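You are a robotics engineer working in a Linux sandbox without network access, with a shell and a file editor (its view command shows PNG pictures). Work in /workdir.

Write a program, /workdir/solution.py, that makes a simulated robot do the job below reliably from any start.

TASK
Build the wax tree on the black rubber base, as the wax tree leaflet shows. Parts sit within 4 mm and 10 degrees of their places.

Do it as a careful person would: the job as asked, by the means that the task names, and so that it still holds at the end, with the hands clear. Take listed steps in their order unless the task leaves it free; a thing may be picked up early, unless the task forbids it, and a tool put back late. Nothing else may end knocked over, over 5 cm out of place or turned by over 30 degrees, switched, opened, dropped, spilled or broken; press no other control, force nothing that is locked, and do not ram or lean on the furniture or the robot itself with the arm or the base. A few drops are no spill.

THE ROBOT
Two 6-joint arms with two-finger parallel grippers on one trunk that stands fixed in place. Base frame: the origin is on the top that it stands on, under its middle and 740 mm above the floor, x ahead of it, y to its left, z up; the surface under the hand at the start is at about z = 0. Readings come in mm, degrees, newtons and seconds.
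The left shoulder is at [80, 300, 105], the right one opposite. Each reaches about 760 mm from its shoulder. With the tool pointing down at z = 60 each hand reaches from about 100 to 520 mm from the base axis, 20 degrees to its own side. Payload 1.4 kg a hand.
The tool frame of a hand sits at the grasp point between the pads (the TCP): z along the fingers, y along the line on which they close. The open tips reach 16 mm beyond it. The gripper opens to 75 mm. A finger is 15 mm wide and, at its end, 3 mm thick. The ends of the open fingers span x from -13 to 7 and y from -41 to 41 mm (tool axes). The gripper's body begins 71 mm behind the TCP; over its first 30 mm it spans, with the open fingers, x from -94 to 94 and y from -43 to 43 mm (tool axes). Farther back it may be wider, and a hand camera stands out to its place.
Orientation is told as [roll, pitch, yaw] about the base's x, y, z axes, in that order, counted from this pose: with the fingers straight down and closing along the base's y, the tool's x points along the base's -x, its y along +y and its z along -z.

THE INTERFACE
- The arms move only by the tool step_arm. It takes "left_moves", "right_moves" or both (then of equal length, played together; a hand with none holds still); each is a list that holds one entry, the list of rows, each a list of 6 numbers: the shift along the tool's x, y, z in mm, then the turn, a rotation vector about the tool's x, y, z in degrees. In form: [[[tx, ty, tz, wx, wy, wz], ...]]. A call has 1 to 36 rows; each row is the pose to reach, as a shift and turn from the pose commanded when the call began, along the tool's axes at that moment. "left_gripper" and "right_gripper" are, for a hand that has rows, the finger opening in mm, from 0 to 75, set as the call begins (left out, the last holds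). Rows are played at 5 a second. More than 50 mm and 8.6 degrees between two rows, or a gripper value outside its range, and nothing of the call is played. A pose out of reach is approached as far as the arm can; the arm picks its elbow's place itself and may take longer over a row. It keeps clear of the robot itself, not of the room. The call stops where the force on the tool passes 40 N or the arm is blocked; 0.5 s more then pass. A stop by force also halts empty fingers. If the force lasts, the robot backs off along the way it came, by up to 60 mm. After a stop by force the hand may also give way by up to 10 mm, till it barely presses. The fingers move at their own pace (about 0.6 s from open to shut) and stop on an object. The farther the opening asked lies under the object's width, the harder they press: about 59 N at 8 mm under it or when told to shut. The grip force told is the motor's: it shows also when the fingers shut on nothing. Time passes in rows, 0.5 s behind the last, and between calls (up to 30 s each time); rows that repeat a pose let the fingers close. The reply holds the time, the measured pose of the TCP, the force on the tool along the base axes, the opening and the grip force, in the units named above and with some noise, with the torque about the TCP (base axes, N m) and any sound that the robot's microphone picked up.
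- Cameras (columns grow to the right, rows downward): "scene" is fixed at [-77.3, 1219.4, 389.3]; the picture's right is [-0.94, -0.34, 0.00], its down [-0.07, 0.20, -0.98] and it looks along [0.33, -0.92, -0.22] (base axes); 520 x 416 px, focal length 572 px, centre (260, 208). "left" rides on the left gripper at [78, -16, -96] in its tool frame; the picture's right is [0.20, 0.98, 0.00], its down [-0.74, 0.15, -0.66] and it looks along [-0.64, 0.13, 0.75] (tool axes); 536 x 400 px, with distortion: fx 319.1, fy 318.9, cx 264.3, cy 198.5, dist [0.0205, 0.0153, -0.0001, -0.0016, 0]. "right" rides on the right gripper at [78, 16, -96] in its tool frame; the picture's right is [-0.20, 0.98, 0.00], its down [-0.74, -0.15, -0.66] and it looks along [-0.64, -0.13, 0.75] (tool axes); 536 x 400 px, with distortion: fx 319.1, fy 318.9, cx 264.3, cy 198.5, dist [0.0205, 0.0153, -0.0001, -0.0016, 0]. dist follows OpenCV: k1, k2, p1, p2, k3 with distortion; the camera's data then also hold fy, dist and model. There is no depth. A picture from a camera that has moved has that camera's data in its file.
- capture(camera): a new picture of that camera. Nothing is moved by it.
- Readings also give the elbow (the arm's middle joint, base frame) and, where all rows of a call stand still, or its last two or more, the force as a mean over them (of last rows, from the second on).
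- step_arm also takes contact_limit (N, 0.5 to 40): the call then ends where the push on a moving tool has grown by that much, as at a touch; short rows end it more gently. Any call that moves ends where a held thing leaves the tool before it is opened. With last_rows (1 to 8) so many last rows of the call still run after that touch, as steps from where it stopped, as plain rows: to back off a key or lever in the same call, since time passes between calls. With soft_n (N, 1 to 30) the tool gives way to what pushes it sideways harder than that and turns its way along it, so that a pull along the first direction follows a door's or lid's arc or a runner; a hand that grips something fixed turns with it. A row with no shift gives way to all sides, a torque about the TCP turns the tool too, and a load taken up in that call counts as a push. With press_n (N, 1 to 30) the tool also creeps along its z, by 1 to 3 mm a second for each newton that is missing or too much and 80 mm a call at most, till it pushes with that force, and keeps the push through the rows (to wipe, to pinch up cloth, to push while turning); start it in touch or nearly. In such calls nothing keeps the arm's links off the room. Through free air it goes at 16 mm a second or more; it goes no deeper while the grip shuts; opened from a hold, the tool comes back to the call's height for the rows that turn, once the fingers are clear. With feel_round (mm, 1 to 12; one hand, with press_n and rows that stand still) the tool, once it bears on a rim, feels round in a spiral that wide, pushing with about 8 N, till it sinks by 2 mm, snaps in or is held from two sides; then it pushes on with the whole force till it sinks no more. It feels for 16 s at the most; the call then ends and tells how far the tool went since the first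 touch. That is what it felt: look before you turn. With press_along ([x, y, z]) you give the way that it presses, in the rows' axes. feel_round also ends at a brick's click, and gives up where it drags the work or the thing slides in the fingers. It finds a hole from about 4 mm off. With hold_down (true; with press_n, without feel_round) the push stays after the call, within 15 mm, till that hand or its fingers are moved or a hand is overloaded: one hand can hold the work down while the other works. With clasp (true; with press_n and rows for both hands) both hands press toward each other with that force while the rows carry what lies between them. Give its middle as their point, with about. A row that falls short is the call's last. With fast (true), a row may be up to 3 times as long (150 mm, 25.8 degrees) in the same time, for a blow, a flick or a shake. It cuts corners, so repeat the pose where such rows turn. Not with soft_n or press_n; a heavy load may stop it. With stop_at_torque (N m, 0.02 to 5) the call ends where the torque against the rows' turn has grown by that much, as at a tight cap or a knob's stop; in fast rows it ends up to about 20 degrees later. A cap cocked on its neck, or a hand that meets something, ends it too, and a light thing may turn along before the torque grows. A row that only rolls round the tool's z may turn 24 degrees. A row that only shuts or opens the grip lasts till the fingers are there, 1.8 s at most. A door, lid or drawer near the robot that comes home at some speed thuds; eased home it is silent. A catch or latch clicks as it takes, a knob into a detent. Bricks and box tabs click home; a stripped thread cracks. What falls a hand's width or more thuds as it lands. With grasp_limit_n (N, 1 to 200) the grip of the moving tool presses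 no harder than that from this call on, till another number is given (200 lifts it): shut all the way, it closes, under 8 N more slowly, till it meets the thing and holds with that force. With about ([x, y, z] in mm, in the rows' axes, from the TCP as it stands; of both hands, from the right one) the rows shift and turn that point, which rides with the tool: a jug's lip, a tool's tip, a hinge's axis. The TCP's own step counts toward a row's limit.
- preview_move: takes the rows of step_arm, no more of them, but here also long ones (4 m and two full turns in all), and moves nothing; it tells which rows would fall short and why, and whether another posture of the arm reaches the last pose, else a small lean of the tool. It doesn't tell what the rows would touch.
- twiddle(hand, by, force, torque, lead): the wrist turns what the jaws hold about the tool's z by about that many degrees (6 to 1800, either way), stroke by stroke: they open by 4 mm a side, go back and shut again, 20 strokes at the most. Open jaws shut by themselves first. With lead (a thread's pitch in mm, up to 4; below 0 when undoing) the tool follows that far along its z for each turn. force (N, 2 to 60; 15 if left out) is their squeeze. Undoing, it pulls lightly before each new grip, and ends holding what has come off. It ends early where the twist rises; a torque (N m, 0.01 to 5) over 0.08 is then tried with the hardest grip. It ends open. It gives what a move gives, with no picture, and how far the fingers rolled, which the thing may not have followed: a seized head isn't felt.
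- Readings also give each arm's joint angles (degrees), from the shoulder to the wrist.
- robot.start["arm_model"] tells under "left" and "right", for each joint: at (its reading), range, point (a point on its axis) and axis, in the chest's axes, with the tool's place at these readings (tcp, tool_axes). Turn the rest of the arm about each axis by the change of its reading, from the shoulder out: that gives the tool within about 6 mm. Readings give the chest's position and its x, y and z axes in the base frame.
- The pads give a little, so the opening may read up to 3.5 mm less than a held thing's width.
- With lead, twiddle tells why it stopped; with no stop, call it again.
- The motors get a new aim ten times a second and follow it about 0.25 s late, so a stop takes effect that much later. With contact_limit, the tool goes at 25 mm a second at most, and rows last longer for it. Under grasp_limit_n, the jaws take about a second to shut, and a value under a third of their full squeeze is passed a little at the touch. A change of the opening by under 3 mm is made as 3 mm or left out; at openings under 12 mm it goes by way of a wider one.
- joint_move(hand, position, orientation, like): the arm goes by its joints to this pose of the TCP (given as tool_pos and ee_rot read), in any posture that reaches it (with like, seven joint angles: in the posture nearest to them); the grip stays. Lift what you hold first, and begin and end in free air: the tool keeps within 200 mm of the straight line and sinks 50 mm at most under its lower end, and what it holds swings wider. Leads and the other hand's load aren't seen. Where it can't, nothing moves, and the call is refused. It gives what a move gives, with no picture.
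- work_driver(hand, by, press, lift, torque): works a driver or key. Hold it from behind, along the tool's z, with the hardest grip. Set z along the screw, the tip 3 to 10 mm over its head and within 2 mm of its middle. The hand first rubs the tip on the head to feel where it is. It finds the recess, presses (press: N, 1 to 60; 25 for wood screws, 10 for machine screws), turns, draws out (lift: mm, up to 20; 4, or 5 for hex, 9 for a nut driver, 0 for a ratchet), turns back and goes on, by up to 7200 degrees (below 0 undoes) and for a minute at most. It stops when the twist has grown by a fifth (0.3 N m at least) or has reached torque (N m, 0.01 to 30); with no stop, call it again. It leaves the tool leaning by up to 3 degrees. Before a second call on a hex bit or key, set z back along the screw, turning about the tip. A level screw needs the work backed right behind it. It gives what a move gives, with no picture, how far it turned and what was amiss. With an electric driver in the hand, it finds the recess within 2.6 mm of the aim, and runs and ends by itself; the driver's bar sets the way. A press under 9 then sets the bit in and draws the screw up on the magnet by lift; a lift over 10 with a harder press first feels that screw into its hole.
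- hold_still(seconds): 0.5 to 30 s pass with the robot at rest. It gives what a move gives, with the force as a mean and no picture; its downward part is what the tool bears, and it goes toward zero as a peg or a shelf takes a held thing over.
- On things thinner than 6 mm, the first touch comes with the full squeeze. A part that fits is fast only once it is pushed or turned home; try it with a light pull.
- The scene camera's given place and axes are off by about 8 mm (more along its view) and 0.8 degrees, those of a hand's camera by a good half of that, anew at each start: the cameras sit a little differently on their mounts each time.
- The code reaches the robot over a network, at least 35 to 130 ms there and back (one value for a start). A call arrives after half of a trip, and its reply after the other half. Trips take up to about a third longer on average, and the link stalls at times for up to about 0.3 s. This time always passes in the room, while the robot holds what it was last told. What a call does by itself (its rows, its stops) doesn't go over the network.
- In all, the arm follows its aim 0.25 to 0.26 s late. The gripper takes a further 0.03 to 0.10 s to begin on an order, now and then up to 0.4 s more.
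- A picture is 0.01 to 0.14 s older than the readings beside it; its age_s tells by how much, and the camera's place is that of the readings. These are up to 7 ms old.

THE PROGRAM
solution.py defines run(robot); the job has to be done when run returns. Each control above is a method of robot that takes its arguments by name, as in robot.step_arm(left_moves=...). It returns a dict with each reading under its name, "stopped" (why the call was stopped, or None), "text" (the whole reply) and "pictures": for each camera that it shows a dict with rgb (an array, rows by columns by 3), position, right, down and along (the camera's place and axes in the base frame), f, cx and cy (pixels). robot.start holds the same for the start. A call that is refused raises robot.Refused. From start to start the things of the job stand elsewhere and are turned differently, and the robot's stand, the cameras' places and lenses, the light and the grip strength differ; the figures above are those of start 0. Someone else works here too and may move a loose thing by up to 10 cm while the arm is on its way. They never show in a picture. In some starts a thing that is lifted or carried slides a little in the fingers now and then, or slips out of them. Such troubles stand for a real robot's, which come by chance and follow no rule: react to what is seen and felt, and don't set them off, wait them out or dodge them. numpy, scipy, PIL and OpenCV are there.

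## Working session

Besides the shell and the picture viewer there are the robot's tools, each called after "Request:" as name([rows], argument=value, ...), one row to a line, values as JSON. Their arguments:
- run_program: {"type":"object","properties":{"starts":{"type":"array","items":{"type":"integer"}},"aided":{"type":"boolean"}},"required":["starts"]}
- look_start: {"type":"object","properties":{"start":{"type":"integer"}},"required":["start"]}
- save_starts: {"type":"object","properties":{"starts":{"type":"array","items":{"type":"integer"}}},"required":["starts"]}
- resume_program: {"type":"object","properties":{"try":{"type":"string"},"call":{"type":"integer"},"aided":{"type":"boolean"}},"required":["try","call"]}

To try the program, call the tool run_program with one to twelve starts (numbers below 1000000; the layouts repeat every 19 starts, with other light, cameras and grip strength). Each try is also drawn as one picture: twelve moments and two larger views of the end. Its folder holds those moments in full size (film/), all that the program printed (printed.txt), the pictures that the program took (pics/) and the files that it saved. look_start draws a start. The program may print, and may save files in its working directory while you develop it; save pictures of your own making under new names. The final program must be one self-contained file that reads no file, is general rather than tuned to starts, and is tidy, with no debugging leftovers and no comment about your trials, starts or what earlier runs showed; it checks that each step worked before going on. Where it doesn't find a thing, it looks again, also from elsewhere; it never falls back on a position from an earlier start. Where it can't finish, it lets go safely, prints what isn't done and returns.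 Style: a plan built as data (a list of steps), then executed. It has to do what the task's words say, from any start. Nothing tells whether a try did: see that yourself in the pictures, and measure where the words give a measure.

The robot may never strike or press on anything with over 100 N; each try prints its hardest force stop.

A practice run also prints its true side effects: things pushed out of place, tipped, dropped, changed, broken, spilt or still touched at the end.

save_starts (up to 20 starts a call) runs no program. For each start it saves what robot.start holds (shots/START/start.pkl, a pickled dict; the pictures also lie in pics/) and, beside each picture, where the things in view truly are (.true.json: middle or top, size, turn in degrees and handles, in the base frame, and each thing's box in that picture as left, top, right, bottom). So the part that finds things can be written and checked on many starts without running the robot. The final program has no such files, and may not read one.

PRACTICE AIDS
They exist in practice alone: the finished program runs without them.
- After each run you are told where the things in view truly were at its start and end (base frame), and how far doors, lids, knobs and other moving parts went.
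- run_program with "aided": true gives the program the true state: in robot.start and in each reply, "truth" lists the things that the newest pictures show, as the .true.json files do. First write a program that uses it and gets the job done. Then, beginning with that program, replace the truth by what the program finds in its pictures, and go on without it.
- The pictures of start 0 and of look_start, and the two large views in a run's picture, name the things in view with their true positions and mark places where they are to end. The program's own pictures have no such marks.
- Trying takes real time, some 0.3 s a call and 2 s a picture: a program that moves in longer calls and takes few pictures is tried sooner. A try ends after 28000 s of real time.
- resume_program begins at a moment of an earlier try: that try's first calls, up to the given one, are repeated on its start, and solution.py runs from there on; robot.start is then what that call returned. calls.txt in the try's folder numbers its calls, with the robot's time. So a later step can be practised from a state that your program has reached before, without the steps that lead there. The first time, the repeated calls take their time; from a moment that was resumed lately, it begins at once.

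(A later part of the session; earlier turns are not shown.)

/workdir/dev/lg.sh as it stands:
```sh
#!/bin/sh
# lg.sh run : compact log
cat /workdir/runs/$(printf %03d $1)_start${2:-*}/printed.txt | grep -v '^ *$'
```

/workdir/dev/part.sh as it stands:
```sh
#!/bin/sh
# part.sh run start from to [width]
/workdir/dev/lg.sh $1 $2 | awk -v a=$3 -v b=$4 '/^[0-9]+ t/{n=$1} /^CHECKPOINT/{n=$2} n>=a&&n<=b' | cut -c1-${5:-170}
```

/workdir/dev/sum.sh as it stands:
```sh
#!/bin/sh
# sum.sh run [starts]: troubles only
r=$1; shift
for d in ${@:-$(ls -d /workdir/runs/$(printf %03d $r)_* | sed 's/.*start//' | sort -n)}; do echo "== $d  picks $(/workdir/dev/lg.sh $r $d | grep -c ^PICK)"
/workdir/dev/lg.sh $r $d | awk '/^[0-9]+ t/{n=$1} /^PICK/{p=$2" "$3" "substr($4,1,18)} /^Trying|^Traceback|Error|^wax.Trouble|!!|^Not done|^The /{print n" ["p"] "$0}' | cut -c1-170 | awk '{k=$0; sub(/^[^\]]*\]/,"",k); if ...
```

```bash
cd /workdir; dev/sum.sh 21 10 16 17 | grep -v 'joints allow' | cut -c1-150; f(){ dev/part.sh $1 $2 $3 $4 150 | sed 's/ sd .*//' ; echo ----; }; f 21 10 880 897; f 21 16 821 846; f 21 17 770 799; f 21 10 402 440 | tail -42
```

```text
== 10  picks 25
436 [402 right crescent(253.5,-16] Trying again: the right hand does not come to rest at its goal.
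893 [885 left drop(383.3,161.8,4] Trying again: the drop is not in sight.
   x4
1169 [1101 right star(267.0,-53.9,0] The wax tree stands as the leaflet shows it.
TREE wh(46.0 l0 y-9) dr(3.1 l7 y-6) wh(45.8 l1 y-1) dr(3.1 l6 y6) dr(3.2 l6 y-4) dr(3.0 l0 y4) st(46.1 l0 y1) dr(3.2 l7 y-0) cr(3.1 l0 y4) cr(3.2 l6 y
== 16  picks 30
685 [673 left crescent(373.4,178] Trying again: the crescent is not where it should be.
832 [825 left drop(354.4,297.2,4] Trying again: the drop is not in sight.
   x2
1236 [1190 left star(200.4,-33.4,0] The wax tree stands as the leaflet shows it.
TREE wh(45.7 l0 y-3) bu(8.8 l1 y-0) dr(3.3 l6 y3) dr(3.2 l0 y-3) dr(3.0 l0 y4) cr(3.1 l8 y-5) cr(3.0 l0 y-1) cr(3.2 l1 y-1) cr(3.2 l8 y-4) ri(3.0 l8 y
== 17  picks 21
795 [776 right drop(207.6,82.4,4.] Trying again: the drop is not in sight.
928 [886 left star(198.4,188.8,0] The wax tree stands as the leaflet shows it.
TREE wh(45.7 l1 y-1) wh(29.6 l3 y6) dr(3.2 l0 y1) wh(46.0 l0 y1) dr(3.3 l6 y4) bu(8.8 l3 y-6) st(46.1 l0 y-1) cr(3.3 l7 y-1) cr(3.1 l7 y1) ri(3.2 l8 y
881 t1076.3 look r wh0.94/192/0 wh0.95/131/1 dr0.97/61/1 0.98/58/505 0.98/58/49 dr0.98/58/14 cr0.99/85/3 cr0.96/55/5 cr0.98/57/1 ri1.00/15/2 cr0.91/26
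      in seat [ 0.82 -0.17 -0.02  1.35  1.2   0.36]
882 t1076.3 look l wh0.96/72/1 wh0.94/47/2 cr0.93/30/4 dr0.97/32/1 cr0.90/21/2 cr1.00/24/1
      in seat [ 0.78 -0.17 -0.02  1.28  1.14  0.35]
      glide right [ 38.  24.  57.  68.  16. -19.] err [-0.01  0.66 -0.88  0.36 -0.   -0.02] [399.  -8. 213.] F [0.7 0.8 0.2]
884 t1079.9 look r wh0.94/169/1 dr0.98/44/2 dr1.00/41/5 dr1.00/37/1 cr0.95/22/2 cr0.90/21/7 dr1.00/20/1 dr0.90/20/1
      in seat [ 0.67 -0.1  -0.19  1.25  2.77  0.36]
885 t1079.9 look l wh0.94/86/1 wh0.92/48/2 dr0.88/25/5 cr1.00/28/3 dr0.97/32/1 cr0.96/25/3 cr1.00/25/1
      in seat [ 0.34 -0.05 -0.29  1.42  4.06  0.49]
CHECKPOINT 885
TREE wh(46.0 l0 y-4) dr(2.9 l7 y-4) wh(45.8 l0 y-1) dr(3.1 l4 y1) dr(3.0 l0 y-1) cr(3.0 l0 y4) cr(3.2 l6 y2) ri(3.3 l7 y-1) cr(3.1 l6 y-5) ri(3.1 l0 y
choose cost 16  0.1 s
PICK 885 left drop(383.3,161.8,4.9 y79 l0.3 e11 m0) width 6 tilt 35
      glide right [ 38.  10.  56.  68.  16. -19.] err [ 0.01 -0.57  0.06  0.26 -0.18  0.01] [362. -37. 321.] F [-1.2 -0.4 -0.8]
      glide right [  0. -28. 110.  84.   0.   0.] err [-0.09 -0.16 -0.14  0.38  0.02  0.2 ] [ 200. -306.  189.] F [-0.5  0.4  0.2]
      glide left [-12.  16.  93.  72. -34.  88.] err [ 0.12 -0.28  0.37 -0.52  0.13 -0.08] [386. 168. 100.] F [-1.3 -0.5 -1. ]
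889 t1091.2 look l dr0.98/41/4 dr0.95/41/1 ba1.00/70/6 wh0.95/38/1 ri0.95/20/0 cr1.00/17/1 ri1.00/28/1
      glide left [-12.  17.  99.  65. -34.  88.] err [ 0.14 -0.16 -0.03  0.6   0.01 -0.08] [382. 169.  70.] F [ 0.1 -0.2 -0.2]
891 t1093.5 look l dr0.96/51/4 dr1.00/48/2 ba1.00/73/1 ri0.94/17/1
      glide left [-12.  19. 104.  59. -34.  88.] err [ 0.06 -0.04 -0.05  0.6   0.14 -0.14] [382. 168.  40.] F [-0.2 -0.4 -0.5]
893 t1095.7 look l dr0.85/54/3 ba1.00/42/2 ri0.96/25/2
Trying again: the drop is not in sight.
      glide left [-12.  17.  96.  69. -34.  88.] err [ 0.1  -0.08 -0.06  0.14  0.01  0.02] [382. 169.  86.] F [-0.1  0.4  0.1]
895 t1098.4 look l dr1.00/44/1 ba1.00/72/1 wh0.94/33/1 ri0.95/21/2 cr1.00/15/1 ri1.00/21/2 st0.96/49/14 dr1.00/43/7
896 t1098.4 look r 
CHECKPOINT 896
TREE wh(46.0 l0 y-4) dr(2.9 l7 y-4) wh(45.9 l0 y-1) dr(3.1 l4 y1) dr(3.0 l0 y-1) cr(3.0 l0 y4) cr(3.3 l6 y2) ri(3.3 l7 y-1) cr(3.1 l6 y-5) ri(3.1 l0 y
choose cost 17  0.1 s
PICK 896 left drop(383.3,161.7,4.9 y79 l0.3 e12 m0) width 6 tilt 25
      glide left [ -28.   20.   85.   83.   24. -109.] err [-0.01  0.16 -0.37  0.28 -0.02  0.17] [382. 155. 104.] F [-0.1 -0.3  0. ]
----
821 t1109.9 look l wh0.98/234/1 wh0.92/78/1 0.93/67/34 cr0.93/67/8 cr0.96/55/25 0.89/56/100 cr0.89/56/8 cr0.86/21/6 ri0.86/28/3 ri0.93/40/4 dr1.00/25/
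      in seat [ 0.24 -0.34  0.    0.87  0.46 -0.6 ]
822 t1109.9 look r wh0.93/85/3 cr0.93/14/9 1.00/18/50 cr1.00/18/2 cr0.81/16/3
      in seat [ 0.22 -0.21 -0.1   0.52  0.45 -0.58]
      glide left [-22.   6.  75.  84.  -2.  11.] err [ 0.01 -0.02  0.01  0.03  0.    0.  ] [342. 181. 224.] F [ 0.6 -0.3  1.8]
824 t1112.9 look l wh1.00/143/1 cr1.00/40/1 cr0.96/25/3 cr1.00/23/2 ri0.93/30/1 dr1.00/21/1
      in seat [ 0.21 -0.15 -0.15  0.55  0.48 -0.84]
825 t1112.9 look r wh0.97/115/1 cr1.00/17/1 cr0.93/14/0
      in seat [ 0.21 -0.16 -0.19  0.48  0.5  -0.72]
CHECKPOINT 825
TREE wh(45.9 l1 y-3) bu(9.3 l0 y1) cr(3.3 l8 y-5) cr(2.8 l3 y-2) cr(3.4 l3 y-2) cr(3.3 l6 y0) ri(3.1 l8 y5) ri(3.1 l0 y0) ri(2.9 l0 y3) ri(3.3 l8 y-4)
CHECKPOINT 825
TREE wh(45.9 l1 y-3) bu(9.3 l0 y1) cr(3.3 l8 y-5) cr(2.8 l3 y-2) cr(3.4 l3 y-2) cr(3.3 l6 y0) ri(3.1 l8 y5) ri(3.1 l0 y0) ri(2.9 l0 y3) ri(3.3 l8 y-4)
choose cost 14  0.2 s
PICK 825 left drop(354.4,297.2,4.9 y91 l0.5 e11 m0) width 17 tilt 25
      glide left [-12. -11.  90.  64.  -0.   3.] err [-0.04  0.03 -0.09  0.04  0.04  0.  ] [367. 234. 256.] F [1.9 0.1 1.4]
      glide left [ -1.  -9. 119.  46.   2.   0.] err [-0.09  0.15 -0.01 -0.04  0.14 -0.24] [350. 297. 102.] F [0.  0.1 0.3]
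828 t1118.9 look l wh0.92/39/2 ri1.00/58/1 dr0.98/44/2 dr0.97/35/1 dr0.97/36/1
      glide left [ -1.  -7. 125.  38.   2.   0.] err [-0.25 -0.1   0.18  0.    0.07 -0.28] [349. 296.  68.] F [-0.6  0.4  0. ]
830 t1120.9 look l dr0.96/54/3 ri1.00/29/1 dr0.92/49/0 dr0.95/40/2 dr0.97/33/0
      glide left [ -1.  -5. 130.  31.   2.   0.] err [-0.24  0.06  0.06  0.06  0.05  0.18] [349. 297.  39.] F [-0.2 -0.5  0.9]
832 t1122.7 look l dr0.98/81/2 ba1.00/56/1 dr0.71/28/4 dr1.00/29/1
Trying again: the drop is not in sight.
      glide left [ -1.  -8. 122.  42.   2.   0.] err [-0.11  0.14  0.02 -0.01 -0.   -0.  ] [349. 296.  83.] F [-0.4  0.4 -0.1]
834 t1125.2 look l dr1.00/23/0 ri1.00/44/1 dr0.88/40/2 dr0.94/36/1 dr0.96/46/1
835 t1125.2 look r wh0.94/113/1 cr1.00/16/0 cr0.87/15/4
CHECKPOINT 835
TREE wh(45.9 l1 y-3) bu(9.3 l1 y-0) cr(3.3 l8 y-5) cr(2.8 l3 y-2) cr(3.4 l3 y-1) cr(3.3 l6 y0) ri(3.1 l8 y5) ri(3.1 l0 y0) ri(2.9 l0 y3) ri(3.3 l8 y-4
choose cost 15  0.5 s
PICK 835 left drop(400.3,297.8,5.0 y91 l0.3 e12 m0) width 17 tilt 25
      glide left [ -1.   2. 109.  46.   3.   0.] err [ 0.03 -0.24  0.18 -0.22  0.1  -0.08] [396. 298. 102.] F [-0.5  0.2  0.2]
837 t1127.4 look l dr0.98/44/1 dr0.97/39/1
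      glide left [ -1.   3. 116.  38.   3.   0.] err [-0.14  0.07 -0.01  0.    0.13 -0.09] [395. 297.  69.] F [-0.1 -0.1 -0.2]
839 t1129.3 look l dr1.00/51/3 dr0.96/51/0 dr0.96/46/1
      glide left [ -1.   5. 120.  31.   3.   0.] err [-0.14 -0.18  0.36 -0.18  0.17 -0.06] [394. 297.  39.] F [-0.3  1.1  0.6]
841 t1131.0 look l dr0.96/81/2 dr0.97/40/2
Trying again: the drop is not in sight.
      glide left [ -1.   2. 113.  42.   3.  -0.] err [-0.05  0.19 -0.12  0.18  0.02 -0.01] [394. 297.  84.] F [ 1.  -0.3  1.6]
843 t1133.4 look l dr1.00/25/1 dr0.98/44/1 dr0.98/48/0
844 t1133.4 look r wh0.93/113/3 cr0.93/15/2 cr0.88/16/2
CHECKPOINT 844
TREE wh(46.0 l1 y-3) bu(9.3 l1 y-0) cr(3.2 l8 y-5) cr(2.8 l3 y-2) cr(3.4 l3 y-1) cr(3.3 l6 y0) ri(3.1 l8 y5) ri(3.1 l0 y0) ri(2.9 l0 y3) ri(3.3 l8 y-4
choose cost 15  1.2 s
PICK 844 left drop(446.1,298.4,5.2 y92 l0.3 e10 m0) width 17 tilt 25
      glide left [-1. 12. 98. 47.  3. -1.] err [ 0.06 -0.1   0.2  -0.29 -0.13  0.03] [442. 298. 102.] F [ 0.2 -1.   0.2]
846 t1135.9 look l dr0.98/46/1
      glide left [ -1.  13. 104.  40.   3.  -0.] err [ 0.08  0.12 -0.09 -0.07 -0.16  0.01] [442. 298.  69.] F [0.1 0.1 0.1]
----
772 t983.2 look l wh0.96/199/0 wh0.96/122/1 dr0.82/61/5 dr0.97/59/1 cr1.00/92/3 cr1.00/53/2 cr0.98/83/1 dr0.94/36/1 cr0.93/27/1 cr0.96/24/1 ri0.88/26/
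      in seat [-1.   -0.35  0.43  0.02  5.17  3.92]
773 t983.2 look r wh0.92/73/1 wh0.95/87/1 cr0.89/27/2 cr1.00/22/1 cr0.69/36/2 dr0.97/30/2 cr1.00/17/1
      in seat [-0.83 -0.3   0.52  0.03  5.25  4.  ]
      glide left [-57.  23.  56.  69.  10. -19.] err [ 0.13 -0.2   0.12 -0.13 -0.08  0.09] [311. -59. 220.] F [-0.1  0.4  0.1]
775 t986.5 look l wh0.97/170/0 dr0.98/42/5 dr0.98/44/2 dr0.97/31/2 cr0.96/23/2 cr1.00/21/1 le1.00/20/1
      in seat [-0.99 -0.43  0.09 -0.2   3.03  2.85]
776 t986.5 look r wh0.95/76/2 wh0.95/102/1 dr0.92/26/4 cr0.89/28/2 cr1.00/22/1 cr0.72/36/2 dr0.97/30/1 ri0.93/14/2 cr1.00/17/1
      in seat [-0.8  -0.39 -0.24 -0.07  1.66  2.72]
CHECKPOINT 776
TREE wh(46.0 l0 y-2) wh(29.4 l1 y5) dr(3.0 l1 y2) wh(46.0 l0 y2) bu(8.5 l1 y-5) cr(3.3 l7 y0) cr(3.1 l7 y1) ri(3.2 l8 y-4) cr(3.2 l0 y1) ri(3.0 l0 y1)
choose cost 12  0.1 s
PICK 776 right drop(207.6,82.4,4.9 y106 l0.3 e13 m0) width 6 tilt 30
      glide left [-57.  14.  62.  68.   8. -15.] err [ 0.08 -0.43  0.53 -0.6   0.04 -0.09] [295. -39. 254.] F [-0.7 -0.6  0.8]
      glide left [  0. -28. 110.  84.   0.   0.] err [-0.28 -0.48  0.07  0.1   0.01  0.11] [199. 300. 189.] F [-0.3  0.2 -0.7]
      glide right [ 63.  -6. 101.  66.  11. -18.] err [-0.11  0.21 -0.04  0.11  0.12 -0.23] [168. -42. 161.] F [ 0.2 -0.6 -0.8]
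      glide right [ 63.  16.  93.  48.  21. -37.] err [ 0.31 -0.01 -0.36  0.47 -0.06 -0.03] [206.  78. 102.] F [-0.2 -0.9 -0.7]
781 t1001.3 look r dr1.00/37/8 dr1.00/38/4 0.98/66/43 st0.98/66/1
      glide right [ 63.  17.  99.  41.  21. -37.] err [-0.11 -0.   -0.61  0.53  0.06  0.11] [212.  78.  72.] F [ 0.3 -0.9  0. ]
783 t1003.3 look r dr0.98/46/2 dr1.00/47/3 st0.99/74/1
      glide right [ 63.  18. 104.  34.  21. -37.] err [ 0.11  0.08 -0.34  0.21 -0.08  0.22] [209.  78.  41.] F [ 0.  -1.7  0.9]
785 t1005.3 look r dr0.75/56/7 dr0.73/55/3 st0.91/67/1
      error [ 0.97 -0.49 -2.56  0.26 -0.13  0.  ]
      nudge [ 0.    0.54  0.    0.   -0.31  0.  ] got [ 0.    0.48  0.01  0.01 -0.4  -0.03]
787 t1006.6 look r 0.84/57/186 dr0.84/57/11 dr0.77/56/3 st0.91/68/2
      error [ 0.75 -0.85 -0.78  0.25 -1.31 -3.07]
      nudge [ 0.   -0.   -0.   -0.36 -1.    4.  ] got [-0.12  0.01 -0.02 -0.11 -1.42  4.14]
789 t1008.5 look r dr0.75/55/4 dr0.82/55/3 st0.96/72/3
      error [-0.58  1.96 -0.23  1.13 -1.62 -1.55]
      nudge [ 0.    0.   -0.   -0.55  0.    1.72] got [-0.   -0.01  0.02 -0.27  0.    1.68]
791 t1010.3 look r dr0.75/56/4 dr0.62/56/4 st0.92/66/2
      error [ 0.21  1.13 -0.4   0.95 -1.96 -1.1 ]
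      nudge [ 0.    0.    0.   -0.26  0.    0.  ] got [-0.04 -0.   -0.01 -0.11  0.01 -0.03]
793 t1011.5 look r dr0.70/56/5 dr0.69/55/7 st0.91/67/2
      error [-0.01  1.32 -0.56  1.36 -1.92 -1.08]
      nudge [ 0.   -1.79  3.25 -4.    0.    0.54] got [-0.03 -1.72  2.99 -3.91 -0.01  0.43]
795 t1013.4 look r dr0.75/57/5 st0.87/67/5
Trying again: the drop is not in sight.
796 t1013.4 look l 
      glide right [ 63.  15.  99.  40.  19. -30.] err [-0.07  0.22 -0.1   0.07  0.11 -0.2 ] [211.  78.  82.] F [ 0.3 -0.2 -0.5]
798 t1016.1 look r dr1.00/46/2 st0.99/70/2 0.93/45/141 dr0.93/45/9
CHECKPOINT 798
TREE wh(46.0 l0 y-2) wh(29.4 l1 y5) dr(3.0 l1 y2) wh(46.0 l0 y2) bu(8.5 l1 y-5) cr(3.3 l7 y0) cr(3.1 l7 y1) ri(3.2 l8 y-4) cr(3.2 l0 y1) ri(3.0 l0 y1)
choose cost 13  0.1 s
PICK 798 left drop(207.7,82.2,4.9 y105 l0.0 e13 m0) width 6 tilt 35
      glide right [ 63.  -3.  91.  51.  10. -15.] err [-0.41  0.08 -0.16  0.04  0.14 -0.19] [212.  43. 224.] F [ 0.6 -0.8  0.3]
      glide right [  0. -28. 110.  84.   0.   0.] err [ 0.3   0.14 -0.29  0.21 -0.01  0.39] [ 204. -299.  190.] F [ 0.1 -0.4 -0.4]
      glide left [-49. -24. 132.  39. -16.  22.] err [ 0.04  0.37 -0.27 -0.2  -0.12 -0.13] [207.  87. 101.] F [-0.1 -1.2 -0.3]
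----
421 t507.2 look l wh0.93/103/1 cr*0.92/25/4 ri0.96/28/2
      in seat [-1.   -0.34 41.81 -2.66 -0.94  0.47]
      glide right [ 31.  45.  39.  80.  32. -67.] err [-0.05  0.77 -1.13  0.65  0.2  -0.23] [460. -17. 131.] F [1.9 1.  0.8]
423 t509.7 look r wh0.95/237/3 wh0.90/73/2 cr*0.84/38/1 ri0.91/35/2 ri0.98/55/1 ri0.88/34/1 ri0.89/20/1 dr0.96/24/1 dr1.00/17/1 dr1.00/21/0
      in seat [-0.21 -1.85 14.92 -0.03 -0.27  0.05]
424 t509.7 look l wh0.94/104/1 cr*1.00/33/2 ri0.97/30/1
      in seat [-0.17 -1.84 14.91  0.17 -0.14 -0.29]
      error [-5.93  0.12 -1.68  0.24 -0.7   0.17]
      nudge [0.   0.34 0.   0.   0.   1.48] got [ 0.12  0.13  0.41 -0.11 -0.    1.9 ]
426 t512.2 look r wh0.95/241/4 wh0.88/65/1 cr*1.00/37/1 ri0.93/45/2 ri0.89/18/4 ri1.00/53/0 ri0.97/32/2 ri0.89/19/2 dr0.96/23/2 dr1.00/16/2 dr1.00/21/
      in seat [-0.23  0.73 12.34  1.51 -0.1  -1.91]
427 t512.2 look l wh0.95/103/1 1.00/22/193 cr*1.00/22/23 ri0.97/30/1 ri0.73/15/12
      in seat [-1.26 -0.85 15.81 -0.22  4.21 -5.11]
      error [-5.14  3.4  -2.81  3.3   0.28  3.16]
      nudge [ 0.    0.61 -0.    0.    0.37  0.53] got [-0.07  0.84 -0.61  0.04  0.29  0.89]
429 t514.8 look r wh0.94/252/2 wh0.92/69/1 ri1.00/55/1 ri0.86/22/2 ri0.98/53/2 ri0.97/38/2 ri0.91/25/1 dr0.95/22/3 dr1.00/17/2 dr1.00/22/1
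      in seat [ 0.12 -1.16 11.82  0.72  4.08 -5.84]
430 t514.8 look l wh0.95/99/1 1.00/21/96 cr*1.00/21/17 ri0.97/30/1 ri0.69/16/1
      in seat [-1.22  0.41  8.37  2.25  5.29 -4.76]
      error [ 3.15  6.03  2.23  4.25 -0.65  2.89]
      nudge [ 0.   -0.4  -0.   -0.    0.48 -1.88] got [-0.    0.02 -2.42  1.05  0.49 -2.07]
432 t517.2 look r wh0.96/227/4 wh0.98/44/3 cr*0.88/34/5 ri0.98/47/1 ri0.94/38/1 ri0.91/24/2 dr0.92/24/3 dr1.00/22/1 dr1.00/21/0
      in seat [ 3.19 -2.94 19.41  0.71 -0.35 -1.57]
433 t517.2 look l wh0.96/102/1 cr*0.92/27/5 ri0.94/32/2 ri0.62/16/1
      in seat [ 2.77 -2.89 19.64  0.77  0.17 -1.58]
      error [ -3.87 -10.18  -4.25   0.76  -1.44   0.94]
      nudge [ 0.   -0.31  1.69  0.    0.   -4.  ] got [-0.09 -0.18 -0.37  0.93  0.02 -4.41]
435 t519.6 look r wh0.96/223/4 wh0.91/46/1 cr*0.86/38/3 ri0.96/52/1 ri0.93/31/1 ri0.92/26/2 dr0.92/24/4 dr1.00/14/1 dr0.88/16/0 dr1.00/20/1
      in seat [ 1.96 -3.69 22.3  -1.26 -0.6   2.08]
436 t519.6 look l wh0.95/102/0 cr*0.90/32/14 ri0.94/32/2 ri0.69/16/1
      in seat [ 1.45 -3.7  22.68 -1.51 -0.65  2.46]
Trying again: the right hand does not come to rest at its goal.
437 t519.6 look l wh0.94/101/0 cr*0.90/30/6 ri0.88/32/1 ri0.69/16/1
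      grip (0,) 5.8 30.0
      glide right [ 30.  43.  32.  84.  33. -71.] err [ 0.08 -1.03  1.23 -0.54 -0.05  0.1 ] [460. -16. 185.] F [3.  1.7 2. ]
440 t524.2 look r wh0.99/85/5 cr*0.90/41/1 ri0.94/16/2 dr0.95/21/2 dr1.00/22/1 dr1.00/20/1 dr1.00/20/1 dr1.00/19/0
CHECKPOINT 440
TREE wh(46.0 l0 y-0) ri(3.3 l7 y-1) ri(3.2 l0 y2) ri(3.0 l0 y-3) ri(3.0 l0 y-0) ri(3.1 l0 y2) wh(29.8 l2 y-6) bu(8.3 l1 y-8)
      glide left [  0. -28. 110.  84.   0.   0.] err [-0.33 -0.06  0.17 -0.03 -0.1  -0.18] [215. 294. 190.] F [0.  1.2 0.2]
      glide right [ 33.  21.  59.  67.  13. -26.] err [-0.1  -0.03  0.59 -1.17  0.16 -0.18] [430. -56. 221.] F [ 1.1  0.7 -0.3]
      glide right [35. 20. 73. 52. -0.  6.] err [ 0.07 -0.19  0.35 -0.73  0.19 -0.18] [437. -46. 170.] F [-0.7 -1.3 -0.7]
----
```

```bash
cd /workdir/dev; cat data.py; python3 data.py 21:10 893:drop 429:crescent 430:crescent 21:16 832:drop 841:drop 685:crescent 21:17 785:drop 791:drop 795:drop 2>&1 | tail -20
```

```text
from util import *
import json,glob
from PIL import Image
def looks(run,start='*'):
    d=glob.glob(f'/workdir/runs/{run:03d}_start{start}')[0]
    fs=sorted((f for f in glob.glob(d+'/pics/*.json') if not f.split('/')[-1].startswith('000')),key=lambda f:int(f.split('/')[-1].split('_')[0]))
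    L=list(records(d+'/looks.pkl'))
    assert abs(len(L)-len(fs))<2,(len(L),len(fs))
    for l,f in zip(L,fs): l['file']=f;assert l['side'] in f
    return {l['n']:l for l in L}
def picture(l):
    d=json.load(open(l['file']));d['rgb']=np.array(Image.open(l['file'][:-4]+'png').convert('RGB'));return Picture(d)
def scene(l):
    """(name,solid,others,seen,misses)"""
    hands=[Solid('black',sh,T@shift(s*o/2*Y)) for T,o in l['tools'] for s,sh in FINGERS.items()]+[Solid('black',PALM,T) for T,o in l['tools']]
    def inview(s):
        m=carry(s.pose,s.shape.middle);return (np.abs(m[:2])<m[2]*np.array([.83,.62])+1.3*s.shape.radius).all()
    S=[(n,Solid(KINDS[n].colour,KINDS[n].shape,T),a,b) for n,T,a,b in l['things']];S=[s for s in S if inview(s[1])];hands=list(filter(inview,hands))
    for n,s,a,b in S:
        o=hands+[x[1] for x in S if x[1] is not s];P=l['cam']@s.pose
        if KINDS[n].foot and P[2,3]<14 and lean(P)<30: o.append(Solid('wood',BOARD,inv(l['cam'])@shift(P[:3,3]*[1,1,0])))
        yield n,s,o,a,b
def crop(p,s,o,size=480,mask=True):
    P,N=p.contour(s,o);px,n,_=p.project(s.pose,P,N);off,f=p.edges(s.colour,px,n,2)
    u=p.pixels(carry(s.pose,s.shape.points));w=int((u.max(0)-u.min(0)).max())+14;c=((u.max(0)+u.min(0)-w)/2).astype(int);K=size/w
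    im=cv2.resize(cv2.warpAffine(255*(p.rgb/255).clip(0,1)**.8,np.c_[np.eye(2),-c],(w,w)).astype(np.uint8),(size,size),interpolation=cv2.INTER_LINEAR)
    m=cv2.resize(cv2.warpAffine(p.masks[s.colour],np.c_[np.eye(2),-c],(w,w)),(size,size))>.5
    if mask: im[cv2.morphologyEx(m.astype(np.uint8),cv2.MORPH_GRADIENT,np.ones((2,2)))>0]=255
    for u,d,e,ok in zip(px,n,off,f):
        a=((u-c+.5)*K).astype(int);b=((u+d*e-c+.5)*K).astype(int)
        cv2.line(im,a,b,(255,255,0));cv2.circle(im,b,2,((0,255,255) if abs(e)<1 else (255,255,0)) if ok else (255,0,255),-1)
    return im
if __name__=='__main__':
    r=sys.argv[1].split(':');L=looks(int(r[0]),*r[1:]);ims=[];lab=[]
    for a in sys.argv[2:]:
        n,name,*m=a.split(':');l=L[int(n)];p=picture(l)
        for nm,s,o,seen,mis in sorted(scene(l),key=lambda x:norm(x[1].pose[:3,3])):
            if nm.startswith(name) and (not m or mis) and len(p.contour(s,o)[0]): ims.append(crop(p,s,o));lab.append(a);break
    sheet(ims,'../v/a.png',4,1,lab)
Traceback (most recent call last):
  File "/workdir/dev/data.py", line 36, in <module>
    n,name,*m=a.split(':');l=L[int(n)];p=picture(l)
                             ~^^^^^^^^
KeyError: 785
```

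```bash
cd /workdir; wc -l src/*.py; cat src/a_*.py src/b_*.py src/c_*.py
```

```text
  103 src/a_geometry.py
  168 src/b_shapes.py
  104 src/c_kinematics.py
  139 src/d_belief.py
  182 src/e_picture.py
  158 src/f_arm.py
  279 src/g_world.py
  219 src/h_pilot.py
  274 src/i_skills.py
  162 src/j_plan.py
 1788 total
"""Builds the wax tree on the rubber base.

The arms are soft and their readings are off by degrees, so all is done by eye: the outlines of the parts are fitted in
the hand cameras' pictures, one Kalman filter holds the parts' poses and the arms' errors, and a hand is nudged until the
part that it holds is seen to be in place. Lengths are in mm, angles in degrees.
"""
import itertools
from collections import Counter, namedtuple

import cv2
import numpy as np
from scipy.linalg import block_diag
from scipy.sparse.csgraph import dijkstra
from scipy.spatial import ConvexHull
from scipy.spatial.distance import cdist
from scipy.spatial.transform import Rotation


class Trouble(Exception):
    """A step did not work out."""


# ---------------------------------------------------------------- geometry

X, Y, Z = np.eye(3)
RAD = np.pi / 180
norm, inv = np.linalg.norm, np.linalg.inv


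def unit(v):
    return v / np.maximum(norm(v, axis=-1, keepdims=True), 1e-9)


def wrap(angle, period=360):
    return (angle + period / 2) % period - period / 2


def heading(v):
    return np.arctan2(v[..., 1], v[..., 0]) / RAD


def shift(v):
    T = np.eye(4)
    T[:3, 3] = v
    return T


def turn(v):
    """The pose for a rotation vector, or a stack of poses for many."""
    v = np.asarray(v, float) * RAD
    T = np.zeros(v.shape[:-1] + (4, 4))
    T[..., :3, :3], T[..., 3, 3] = cv2.Rodrigues(v)[0] if v.ndim == 1 else Rotation.from_rotvec(v).as_matrix(), 1
    return T


def motion(six):
    """The pose for a shift and a rotation vector."""
    T = turn(six[3:])
    T[:3, 3] = six[:3]
    return T


def six_of(T):
    return np.concatenate([T[..., :3, 3], Rotation.from_matrix(T[..., :3, :3]).as_rotvec() / RAD], axis=-1)


def carry(T, points):
    """Points moved by a pose, or by each pose of a stack."""
    if T.ndim == 2:
        return points @ T[:3, :3].T + T[:3, 3]
    return points @ T[:, :3, :3].transpose(0, 2, 1) + T[:, None, :3, 3]


def adjoint(T):
    """Takes a small motion told in the frame T into the frame that T is told in."""
    R, (x, y, z) = T[:3, :3], T[:3, 3]
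    A = np.zeros((6, 6))
    A[:3, :3] = A[3:, 3:] = R
    A[:3, 3:] = np.array([[0, -z, y], [z, 0, -x], [-y, x, 0]]) @ R * RAD
    return A


def lean(T):
    """Angle between a pose's z and the z of its frame."""
    return np.arccos(np.clip(T[..., 2, 2], -1, 1)) / RAD


def variance(sigmas):
    return np.diag(np.square(sigmas, dtype=float))


def shift_variance(way):
    return np.pad(np.outer(way, way), (0, 3))


def level_variance(T, sigmas):
    """The covariance in the axes of T for deviations that are told along the table's axes."""
    back = block_diag(T[:3, :3].T, T[:3, :3].T)
    return back @ variance(sigmas) @ back.T


def grid(*axes):
    return np.array(list(itertools.product(*axes)), float)
# ---------------------------------------------------------------- solids

class Shape:
    """A solid made of convex pieces, each given by its corners."""

    def __init__(self, pieces):
        self.points = np.vstack(pieces)
        bounds = np.cumsum([0] + [len(piece) for piece in pieces])
        self.pieces = [slice(a, b) for a, b in zip(bounds, bounds[1:])]
        planes, ends, sides = [], [], []
        for piece in self.pieces:
            hull = ConvexHull(self.points[piece])
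            normals = hull.equations[:, :3]
            face, other = np.repeat(np.arange(len(normals)), 3), hull.neighbors.ravel()
            crease = (face < other) & ((normals[face] * normals[other]).sum(1) < 1 - 1e-7)
            ends.append(hull.simplices[:, [[1, 2], [0, 2], [0, 1]]].reshape(-1, 2)[crease] + piece.start)
            sides.append(np.stack([normals[face[crease]], normals[other[crease]]], 1))
            planes.append(np.unique(hull.equations.round(5), axis=0))
        self.ends, self.sides = np.vstack(ends), np.vstack(sides)
        self.planes = np.vstack(planes).astype(np.float32)
        self.first_planes = np.cumsum([0] + [len(p) for p in planes[:-1]])
        self.middle = (self.points.min(0) + self.points.max(0)) / 2
        self.radius = norm(self.points - self.middle, axis=1).max()

    def hit(self, eye, rays):
        """How far each ray goes from the eye till it meets the solid."""
        reach = np.full(len(rays), np.inf)
        to = self.middle - eye
        near = to @ to - (rays @ to) ** 2 < self.radius ** 2
        if near.any():
            rate = self.planes[:, :3] @ rays[near].T.astype(np.float32)
            rate[rate == 0] = 1e-9
            t = -(self.planes @ np.r_[eye, 1]).astype(np.float32)[:, None] / rate
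            enter = np.maximum.reduceat(np.where(rate < 0, t, 0), self.first_planes)
            leave = np.minimum.reduceat(np.where(rate > 0, t, np.inf), self.first_planes)
            reach[near] = np.where(enter < leave, enter, np.inf).min(0)
        return reach

    def outline(self, eye, step):
        """Points on the pieces' outlines, `step` radians apart as the eye sees them, and their outward normals."""
        a, b = self.points[self.ends[:, 0]], self.points[self.ends[:, 1]]
        on = (self.sides * (a - eye)[:, None]).sum(2).prod(1) < 0
        a, b = a[on], b[on]
        across = np.cross(unit(a - eye), unit(b - eye))
        outward = unit(across) * np.sign((across * self.sides[on].sum(1)).sum(1))[:, None]
        length = norm(across, axis=1)
        total = np.cumsum(length)
        at = np.arange(step / 2, length.sum() - 1e-9, step)
        i = np.searchsorted(total, at)
        share = ((total[i] - at) / length[i])[:, None]
        return a[i] * share + b[i] * (1 - share), outward[i]

    def wire(self, step):
        """Points along all edges, no farther apart than a step."""
        points = [np.linspace(a, b, 2 + int(norm(a - b) / step)) for a, b in self.points[self.ends]]
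        return np.unique(np.vstack(points).round(3), axis=0)

    def distance(self, points):
        """A lower bound of each point's distance from the solid."""
        beyond = self.planes[:, :3] @ points.T.astype(np.float32) + self.planes[:, 3:]
        return np.min([piece.max(0) for piece in np.split(beyond, self.first_planes[1:])], axis=0)


def lathe(profile, sides=20):
    angles = np.arange(sides) * 2 * np.pi / sides
    widen = 1 + (np.pi / sides) ** 2 / 6
    return np.array([[widen * r * np.cos(a), widen * r * np.sin(a), z] for r, z in profile for a in angles])


def slab(polygon, half):
    return np.array([[x, y, z] for x, z in polygon for y in (-half, half)])


def bevelled(outer, inner, half, bevel):
    return np.vstack([slab(outer, half - bevel), slab(inner, half)])


def arc(radius, height, angles):
    return np.c_[radius * np.sin(np.radians(angles)), height - radius * np.cos(np.radians(angles))]


def band(outer, inner, half, bevel):
    inset = unit(outer - inner) * bevel
    pairs = [slice(i, i + 2) for i in range(len(outer) - 1)]
    return [bevelled(np.r_[outer[p], inner[p]], np.r_[(outer - inset)[p], (inner + inset)[p]], half, bevel) for p in pairs]


# ---------------------------------------------------------------- the kit
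# A part's frame has its origin at the part's lower end and its z upward along the tree; flat parts lie in its x-z plane.

Kind = namedtuple('Kind', 'colour shape balls period foot lying grips depth')
Grip = namedtuple('Grip', 'height width headings cost')
Kind.__doc__ = """balls: spheres that wrap it; period: the turn after which it looks the same (0: round); foot: its height
where it is kept; lying: its tilts and rolls when it has fallen over; depth: how far it slides into or onto its seat."""

SPOKES = [turn(72 * k * Z) for k in range(5)]
CUP_CIRCLE = 31
ALL_ROUND = range(0, 360, 10)
SHEET = shift(44.5 * Z) @ turn(-60 * Y)  # the leaflet is told by the black disc in its lower right corner
SHEET_CORNERS = carry(SHEET, np.array([(-51, -85, 0), (251, -85, 0), (251, 335, 0), (-51, 335, 0)]))
LEAFLET = Shape([np.r_[SHEET_CORNERS, grid([168], (-85, 335), [0])]])


def peg(top):
    return lathe([(5, top - 12), (5, top - 1.5), (3.7, top)])


def stem(top):
    return lathe([(1.5, 0), (2.05, 0.7), (2.05, top)], 12)


def wheel_pieces():
    cup = lathe([(5, 0), (5, 12.4)], 16) + CUP_CIRCLE * Y
    spoke = carry(turn(-90 * X), lathe([(2.75, 7), (2.75, 28)], 12)) + 3 * Z
    return [lathe([(9.5, 0), (9.5, 46)], 28), peg(57)] + [carry(T, piece) for T in SPOKES for piece in (cup, spoke)]


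def ring_pieces():
    angles = np.linspace(0, 360, 21)
    head = bevelled(grid((-5.56, 5.56), (34.94, 37.56)), grid((-5.15, 5.15), (35.35, 37.15)), 4.18, 0.41)
    return [stem(15.8), head] + band(arc(11.05, 25.84, angles), arc(8.73, 25.84, angles), 3.02, 0.69)


def crescent_pieces():
    span = np.linspace(-1, 1, 13)
    return [stem(15.7)] + band(arc(11.51, 26.2, 110.9 * span), arc(7.49, 27.56, 102.5 * span), 2.91, 0.31)


def drop_pieces():
    side = [(6.79, 18.4), (8.6, 24.52), (7.15, 27.83)]
    polygon = np.array([(0, 14.17), (0, 37.74)] + side + [(-x, z) for x, z in side])
    return [stem(16.2), bevelled(polygon, polygon - 0.5 * unit(polygon - [0, 24]), 2.93, 0.5)]


def star_pieces():
    rays = [slab(np.r_[arc(16.6, 30.1, [a]), arc(7.5, 30.1, [a - 36, a + 36, a + 180])], 2.9) for a in range(180, 540, 72)]
    return [lathe([(9.5, 0), (9.5, 15.2)], 28), lathe([(4, 14), (4, 30)], 12)] + rays


def mirrored(balls):
    return np.array([(side * x, 0, z, radius) for x, z, radius in balls for side in ((-1, 1) if x else (0,))], float)


def pattern(colour, pieces, balls, face_height, widest_height, width):
    grips = [Grip(face_height, 6, (0, 180), 0), Grip(widest_height, width, (90, 270), 8)]
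    return Kind(colour, Shape(pieces), mirrored(balls + [(0, 3, 3), (0, 10, 4)]), 180, 5, [(90, 0)], grips, 9)


KINDS = {
    'base': Kind('black', Shape([lathe([(55.2, 0), (55.2, 18)], 64), lathe([(14, 17), (9, 26)])]),
                 np.array([(0, 0, 15, 12)] + [(x, y, 7, 13) for x, y in arc(45, 0, range(0, 360, 24))]), 0, 0, [], [], 0),
    'leaflet': Kind('black', Shape([carry(SHEET, lathe([(34.5, 0), (34.5, 0.1)], 48))]),
                    np.c_[np.vstack(np.linspace(SHEET_CORNERS[:3], SHEET_CORNERS[1:], 9)), [8] * 27], 360, 0, [], [], 0),
    'button': Kind('red', Shape([lathe([(3.8, 0), (4.95, 1.4), (4.95, 19)]), lathe([(9.5, 18), (9.5, 30)], 28), peg(41)]),
                   mirrored([(0, 6, 6.5), (0, 24, 11), (0, 36, 6)]), 0, 0, [(90, 0)],
                   [Grip(25, 19, ALL_ROUND, 0), Grip(36.5, 10, ALL_ROUND, 12)], 18),
    'wheel': Kind('red', Shape(wheel_pieces()),
                  np.array([(0, 0, z, 10.5) for z in (9, 19, 29, 40)] + [(0, 0, 52, 6)]
                           + [(*carry(T, CUP_CIRCLE * Y + 6 * Z), 7.5) for T in SPOKES]), 72, 0, [(120, 0)],
                  [Grip(34, 19, ALL_ROUND, 0)], 11),
    'star': Kind('pink', Shape(star_pieces()), mirrored([(0, 8, 11), (6, 22, 7), (9, 33, 7), (0, 41, 6)]), 180, 0,
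                 [(90, 0), (97, 35), (97, -35)],
                 [Grip(29, 7, (0, 180), 0), Grip(9, 19, (-22, 22, 158, 202), 8), Grip(33, 30, (90, 270), 20)], 11),
    'ring': pattern('blue', ring_pieces(), [(5.5, 21, 6), (5.5, 32, 6)], 28, 25.8, 22),
    'crescent': pattern('green', crescent_pieces(), [(8, 26, 5), (4, 19, 5)], 21.5, 26, 23),
    'drop': pattern('yellow', drop_pieces(), [(4, 23, 5.5), (0, 32, 5.5)], 25, 24.5, 17),
}
BOARD = Shape([grid((-15, 15), (-15, 15), (0, 15.5))])  # the bit of its board round a pattern's stem
# ---------------------------------------------------------------- the arms' build
# Joints, from the foot out: swing, shoulder, elbow, wrist pitch, wrist side, roll.

FEET = {'left': (60, 300, 0), 'right': (60, -300, 0)}
LOWEST, HIGHEST = np.array([-145, -85, 25, -88, -88, -118]), np.array([145, 115, 173, 88, 88, 118])
STIFFNESS = np.array([80, 80, 80, 10, 10, 10]) * RAD  # N m for a degree
SWING, SHOULDER = np.eye(6)[:2]
FINGERS_DOWN = np.diag([-1.0, 1, -1, 1])
PINCH = np.array([-1, 0, 9])  # the point between the pads that holds a part


def finger(side):
    """A finger with its pad at y = 0, from sections of (front z, back x, back z, inner and outer y at front and back)."""
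    sections = [(14.79, -5.99, 14.79, -0.36, 2.92, -0.36, 3.07), (-11.83, -30.14, -11.83, 0.91, 7.63, 0.91, 7.36),
                (-52.33, -82.61, -69.66, 2.84, 24.46, 3.67, 32.03), (-55, -80, -60, 2.97, 25.4, 3.2, 12)]
    corners = [[(6.4, a, z), (6.4, b, z), (x, c, back), (x, d, back)] for z, x, back, a, b, c, d in sections]
    return Shape([np.array(a + b) * [1, side, 1] for a, b in zip(corners, corners[1:])])


FINGERS = {side: finger(side) for side in (-1, 1)}
PALM = Shape([slab([(9, -58), (-94, -69), (-94, -100), (9, -100)], 56)])
HAND = Shape([PALM.points, grid((60, 104), (-30, 30), (-84, -122)), grid((-120, 0), (-40, 40), (-100, -200))])
SELF_BALLS = np.array([(x, side * y, z, r) for side in (-1, 1)  # the robot keeps these off the axes of its own links
                       for x, y, z, r in [(84, 14, -115, 53), (-14, 45, -77, 62), (-4, 44, -6, 46)]])


def forward(joints):
    """The tool's pose in the frame of the foot, and the places of shoulder, elbow and the two wrist joints."""
    swing, shoulder, elbow, pitch, side, roll = np.moveaxis(np.radians(joints), -1, 0)[..., None]
    out, across = np.cos(swing) * X + np.sin(swing) * Y, np.cos(swing) * Y - np.sin(swing) * X

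    def way(angle):
        return np.sin(angle) * out + np.cos(angle) * Z

    wrist, level = way(shoulder + elbow + pitch), way(shoulder + elbow + pitch + np.pi / 2)
    links = [105.05 * Z + 20 * out, 264 * way(shoulder), 252.24 * way(shoulder + elbow - 13.76 * RAD), 74 * wrist]
    knots = np.cumsum(np.stack(links, -2), -2)
    z, sideways = np.cos(side) * wrist + np.sin(side) * across, np.cos(side) * across - np.sin(side) * wrist
    x, y = np.cos(roll) * level + np.sin(roll) * sideways, np.cos(roll) * sideways - np.sin(roll) * level
    T = np.zeros(x.shape[:-1] + (4, 4))
    T[..., :3, :] = np.stack([x, y, z, knots[..., 3, :] + 44 * x + 166.3 * z], -1)
    T[..., 3, 3] = 1
    return T, knots


def inverse(T):
    """The joints for tool poses in the frame of the foot; for a pose too far away the elbow is outside its range."""
    x, z = T[..., :3, 0], T[..., :3, 2]
    centre = T[..., :3, 3] - 44 * x - 166.3 * z - 105.05 * Z
    out = unit(centre * [1, 1, 0])
    across = np.cross(Z, out)
    slope = np.arctan2((z * out).sum(-1), z[..., 2]) % (2 * np.pi)
    level = np.cos(slope)[..., None] * out - np.sin(slope)[..., None] * Z
    roll = np.arctan2((x * np.cross(z, level)).sum(-1), (x * level).sum(-1))
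    far, high = (centre * out).sum(-1) - 74 * np.sin(slope) - 20, centre[..., 2] - 74 * np.cos(slope)
    cosine = (far ** 2 + high ** 2 - 264 ** 2 - 252.24 ** 2) / (2 * 264 * 252.24)
    bend = np.arccos(np.clip(cosine, -1, 1))
    shoulder = np.arctan2(far, high) - np.arctan2(252.24 * np.sin(bend), 264 + 252.24 * cosine)
    elbow = bend + 13.76 * RAD
    side = np.arcsin(np.clip((z * across).sum(-1), -1, 1))
    return np.stack([heading(out) * RAD, shoulder, elbow, slope - shoulder - elbow, side, roll], -1) / RAD


def leeway(joints):
    """About how many degrees are left till a joint's range ends or the hand meets its own arm."""
    T, knots = forward(joints)
    balls = np.einsum('...ij,kj->...ki', T[..., :3, :3], SELF_BALLS[:, :3]) + T[..., None, :3, 3] - knots[..., :1, :]
    left = np.minimum(joints - LOWEST, HIGHEST - joints).min(-1)
    for link, girth in (knots[..., 1:2, :] - knots[..., :1, :], 0), (-knots[..., :1, :], 11):
        along = np.clip((balls * link).sum(-1) / (link * link).sum(-1), 0, 1)[..., None]
        left = np.minimum(left, (norm(balls - along * link, axis=-1) - SELF_BALLS[:, 3] - girth).min(-1) / 3)
    return left


def jacobian(joints):
    """The tool's motion in its own axes for a degree of each joint."""
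    T = forward(joints + 0.01 * np.eye(7, 6, -1))[0]
    return six_of(inv(T[0]) @ T[1:]).T / 0.01


def weight_torque(joints):
    T, knots = forward(joints + 0.01 * np.eye(7, 6, -1))
    energy = 9.81e-3 * (knots[..., 2] @ [0.7, 1.2, 0.725, 0.625] + 0.75 * T[:, 2] @ [-40, 0, -95, 1])
    return (energy[1:] - energy[0]) / (0.01 * RAD)


def friction(joints):
    """By how many degrees each joint trails its aim, as it turns backward and as it turns forward."""
    load = weight_torque(joints) / STIFFNESS
    return np.array([0.45, 0.48, 0.5, 0.78, 0.66, 0.78]) + 0.15 * np.abs(load) + np.outer([-0.025, 0.025], load)


def raised(joints, height):
    """The joints that have the pads higher up; the hand tips as far as it must to get there."""
    pinch = forward(joints)[0] @ shift(PINCH)
    across = carry(turn(joints[0] * Z), Y) @ pinch[:3, :3]
    tips = np.arange(-30, 31, 2)
    options = inverse(shift(height * Z) @ pinch @ turn(np.outer(tips, across)) @ shift(-PINCH))
    return options[np.argmax(np.minimum(leeway(options), 3) - np.abs(tips) / 100)]


def grasp_pose(height, yaw, tilt):
    """The tool's pose when it pinches an upright axis at a height; a positive tilt lowers the camera."""
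    return shift(height * Z) @ turn(np.multiply.outer(yaw, Z)) @ turn(np.multiply.outer(tilt, -Y)) @ FINGERS_DOWN @ shift(-PINCH)
```

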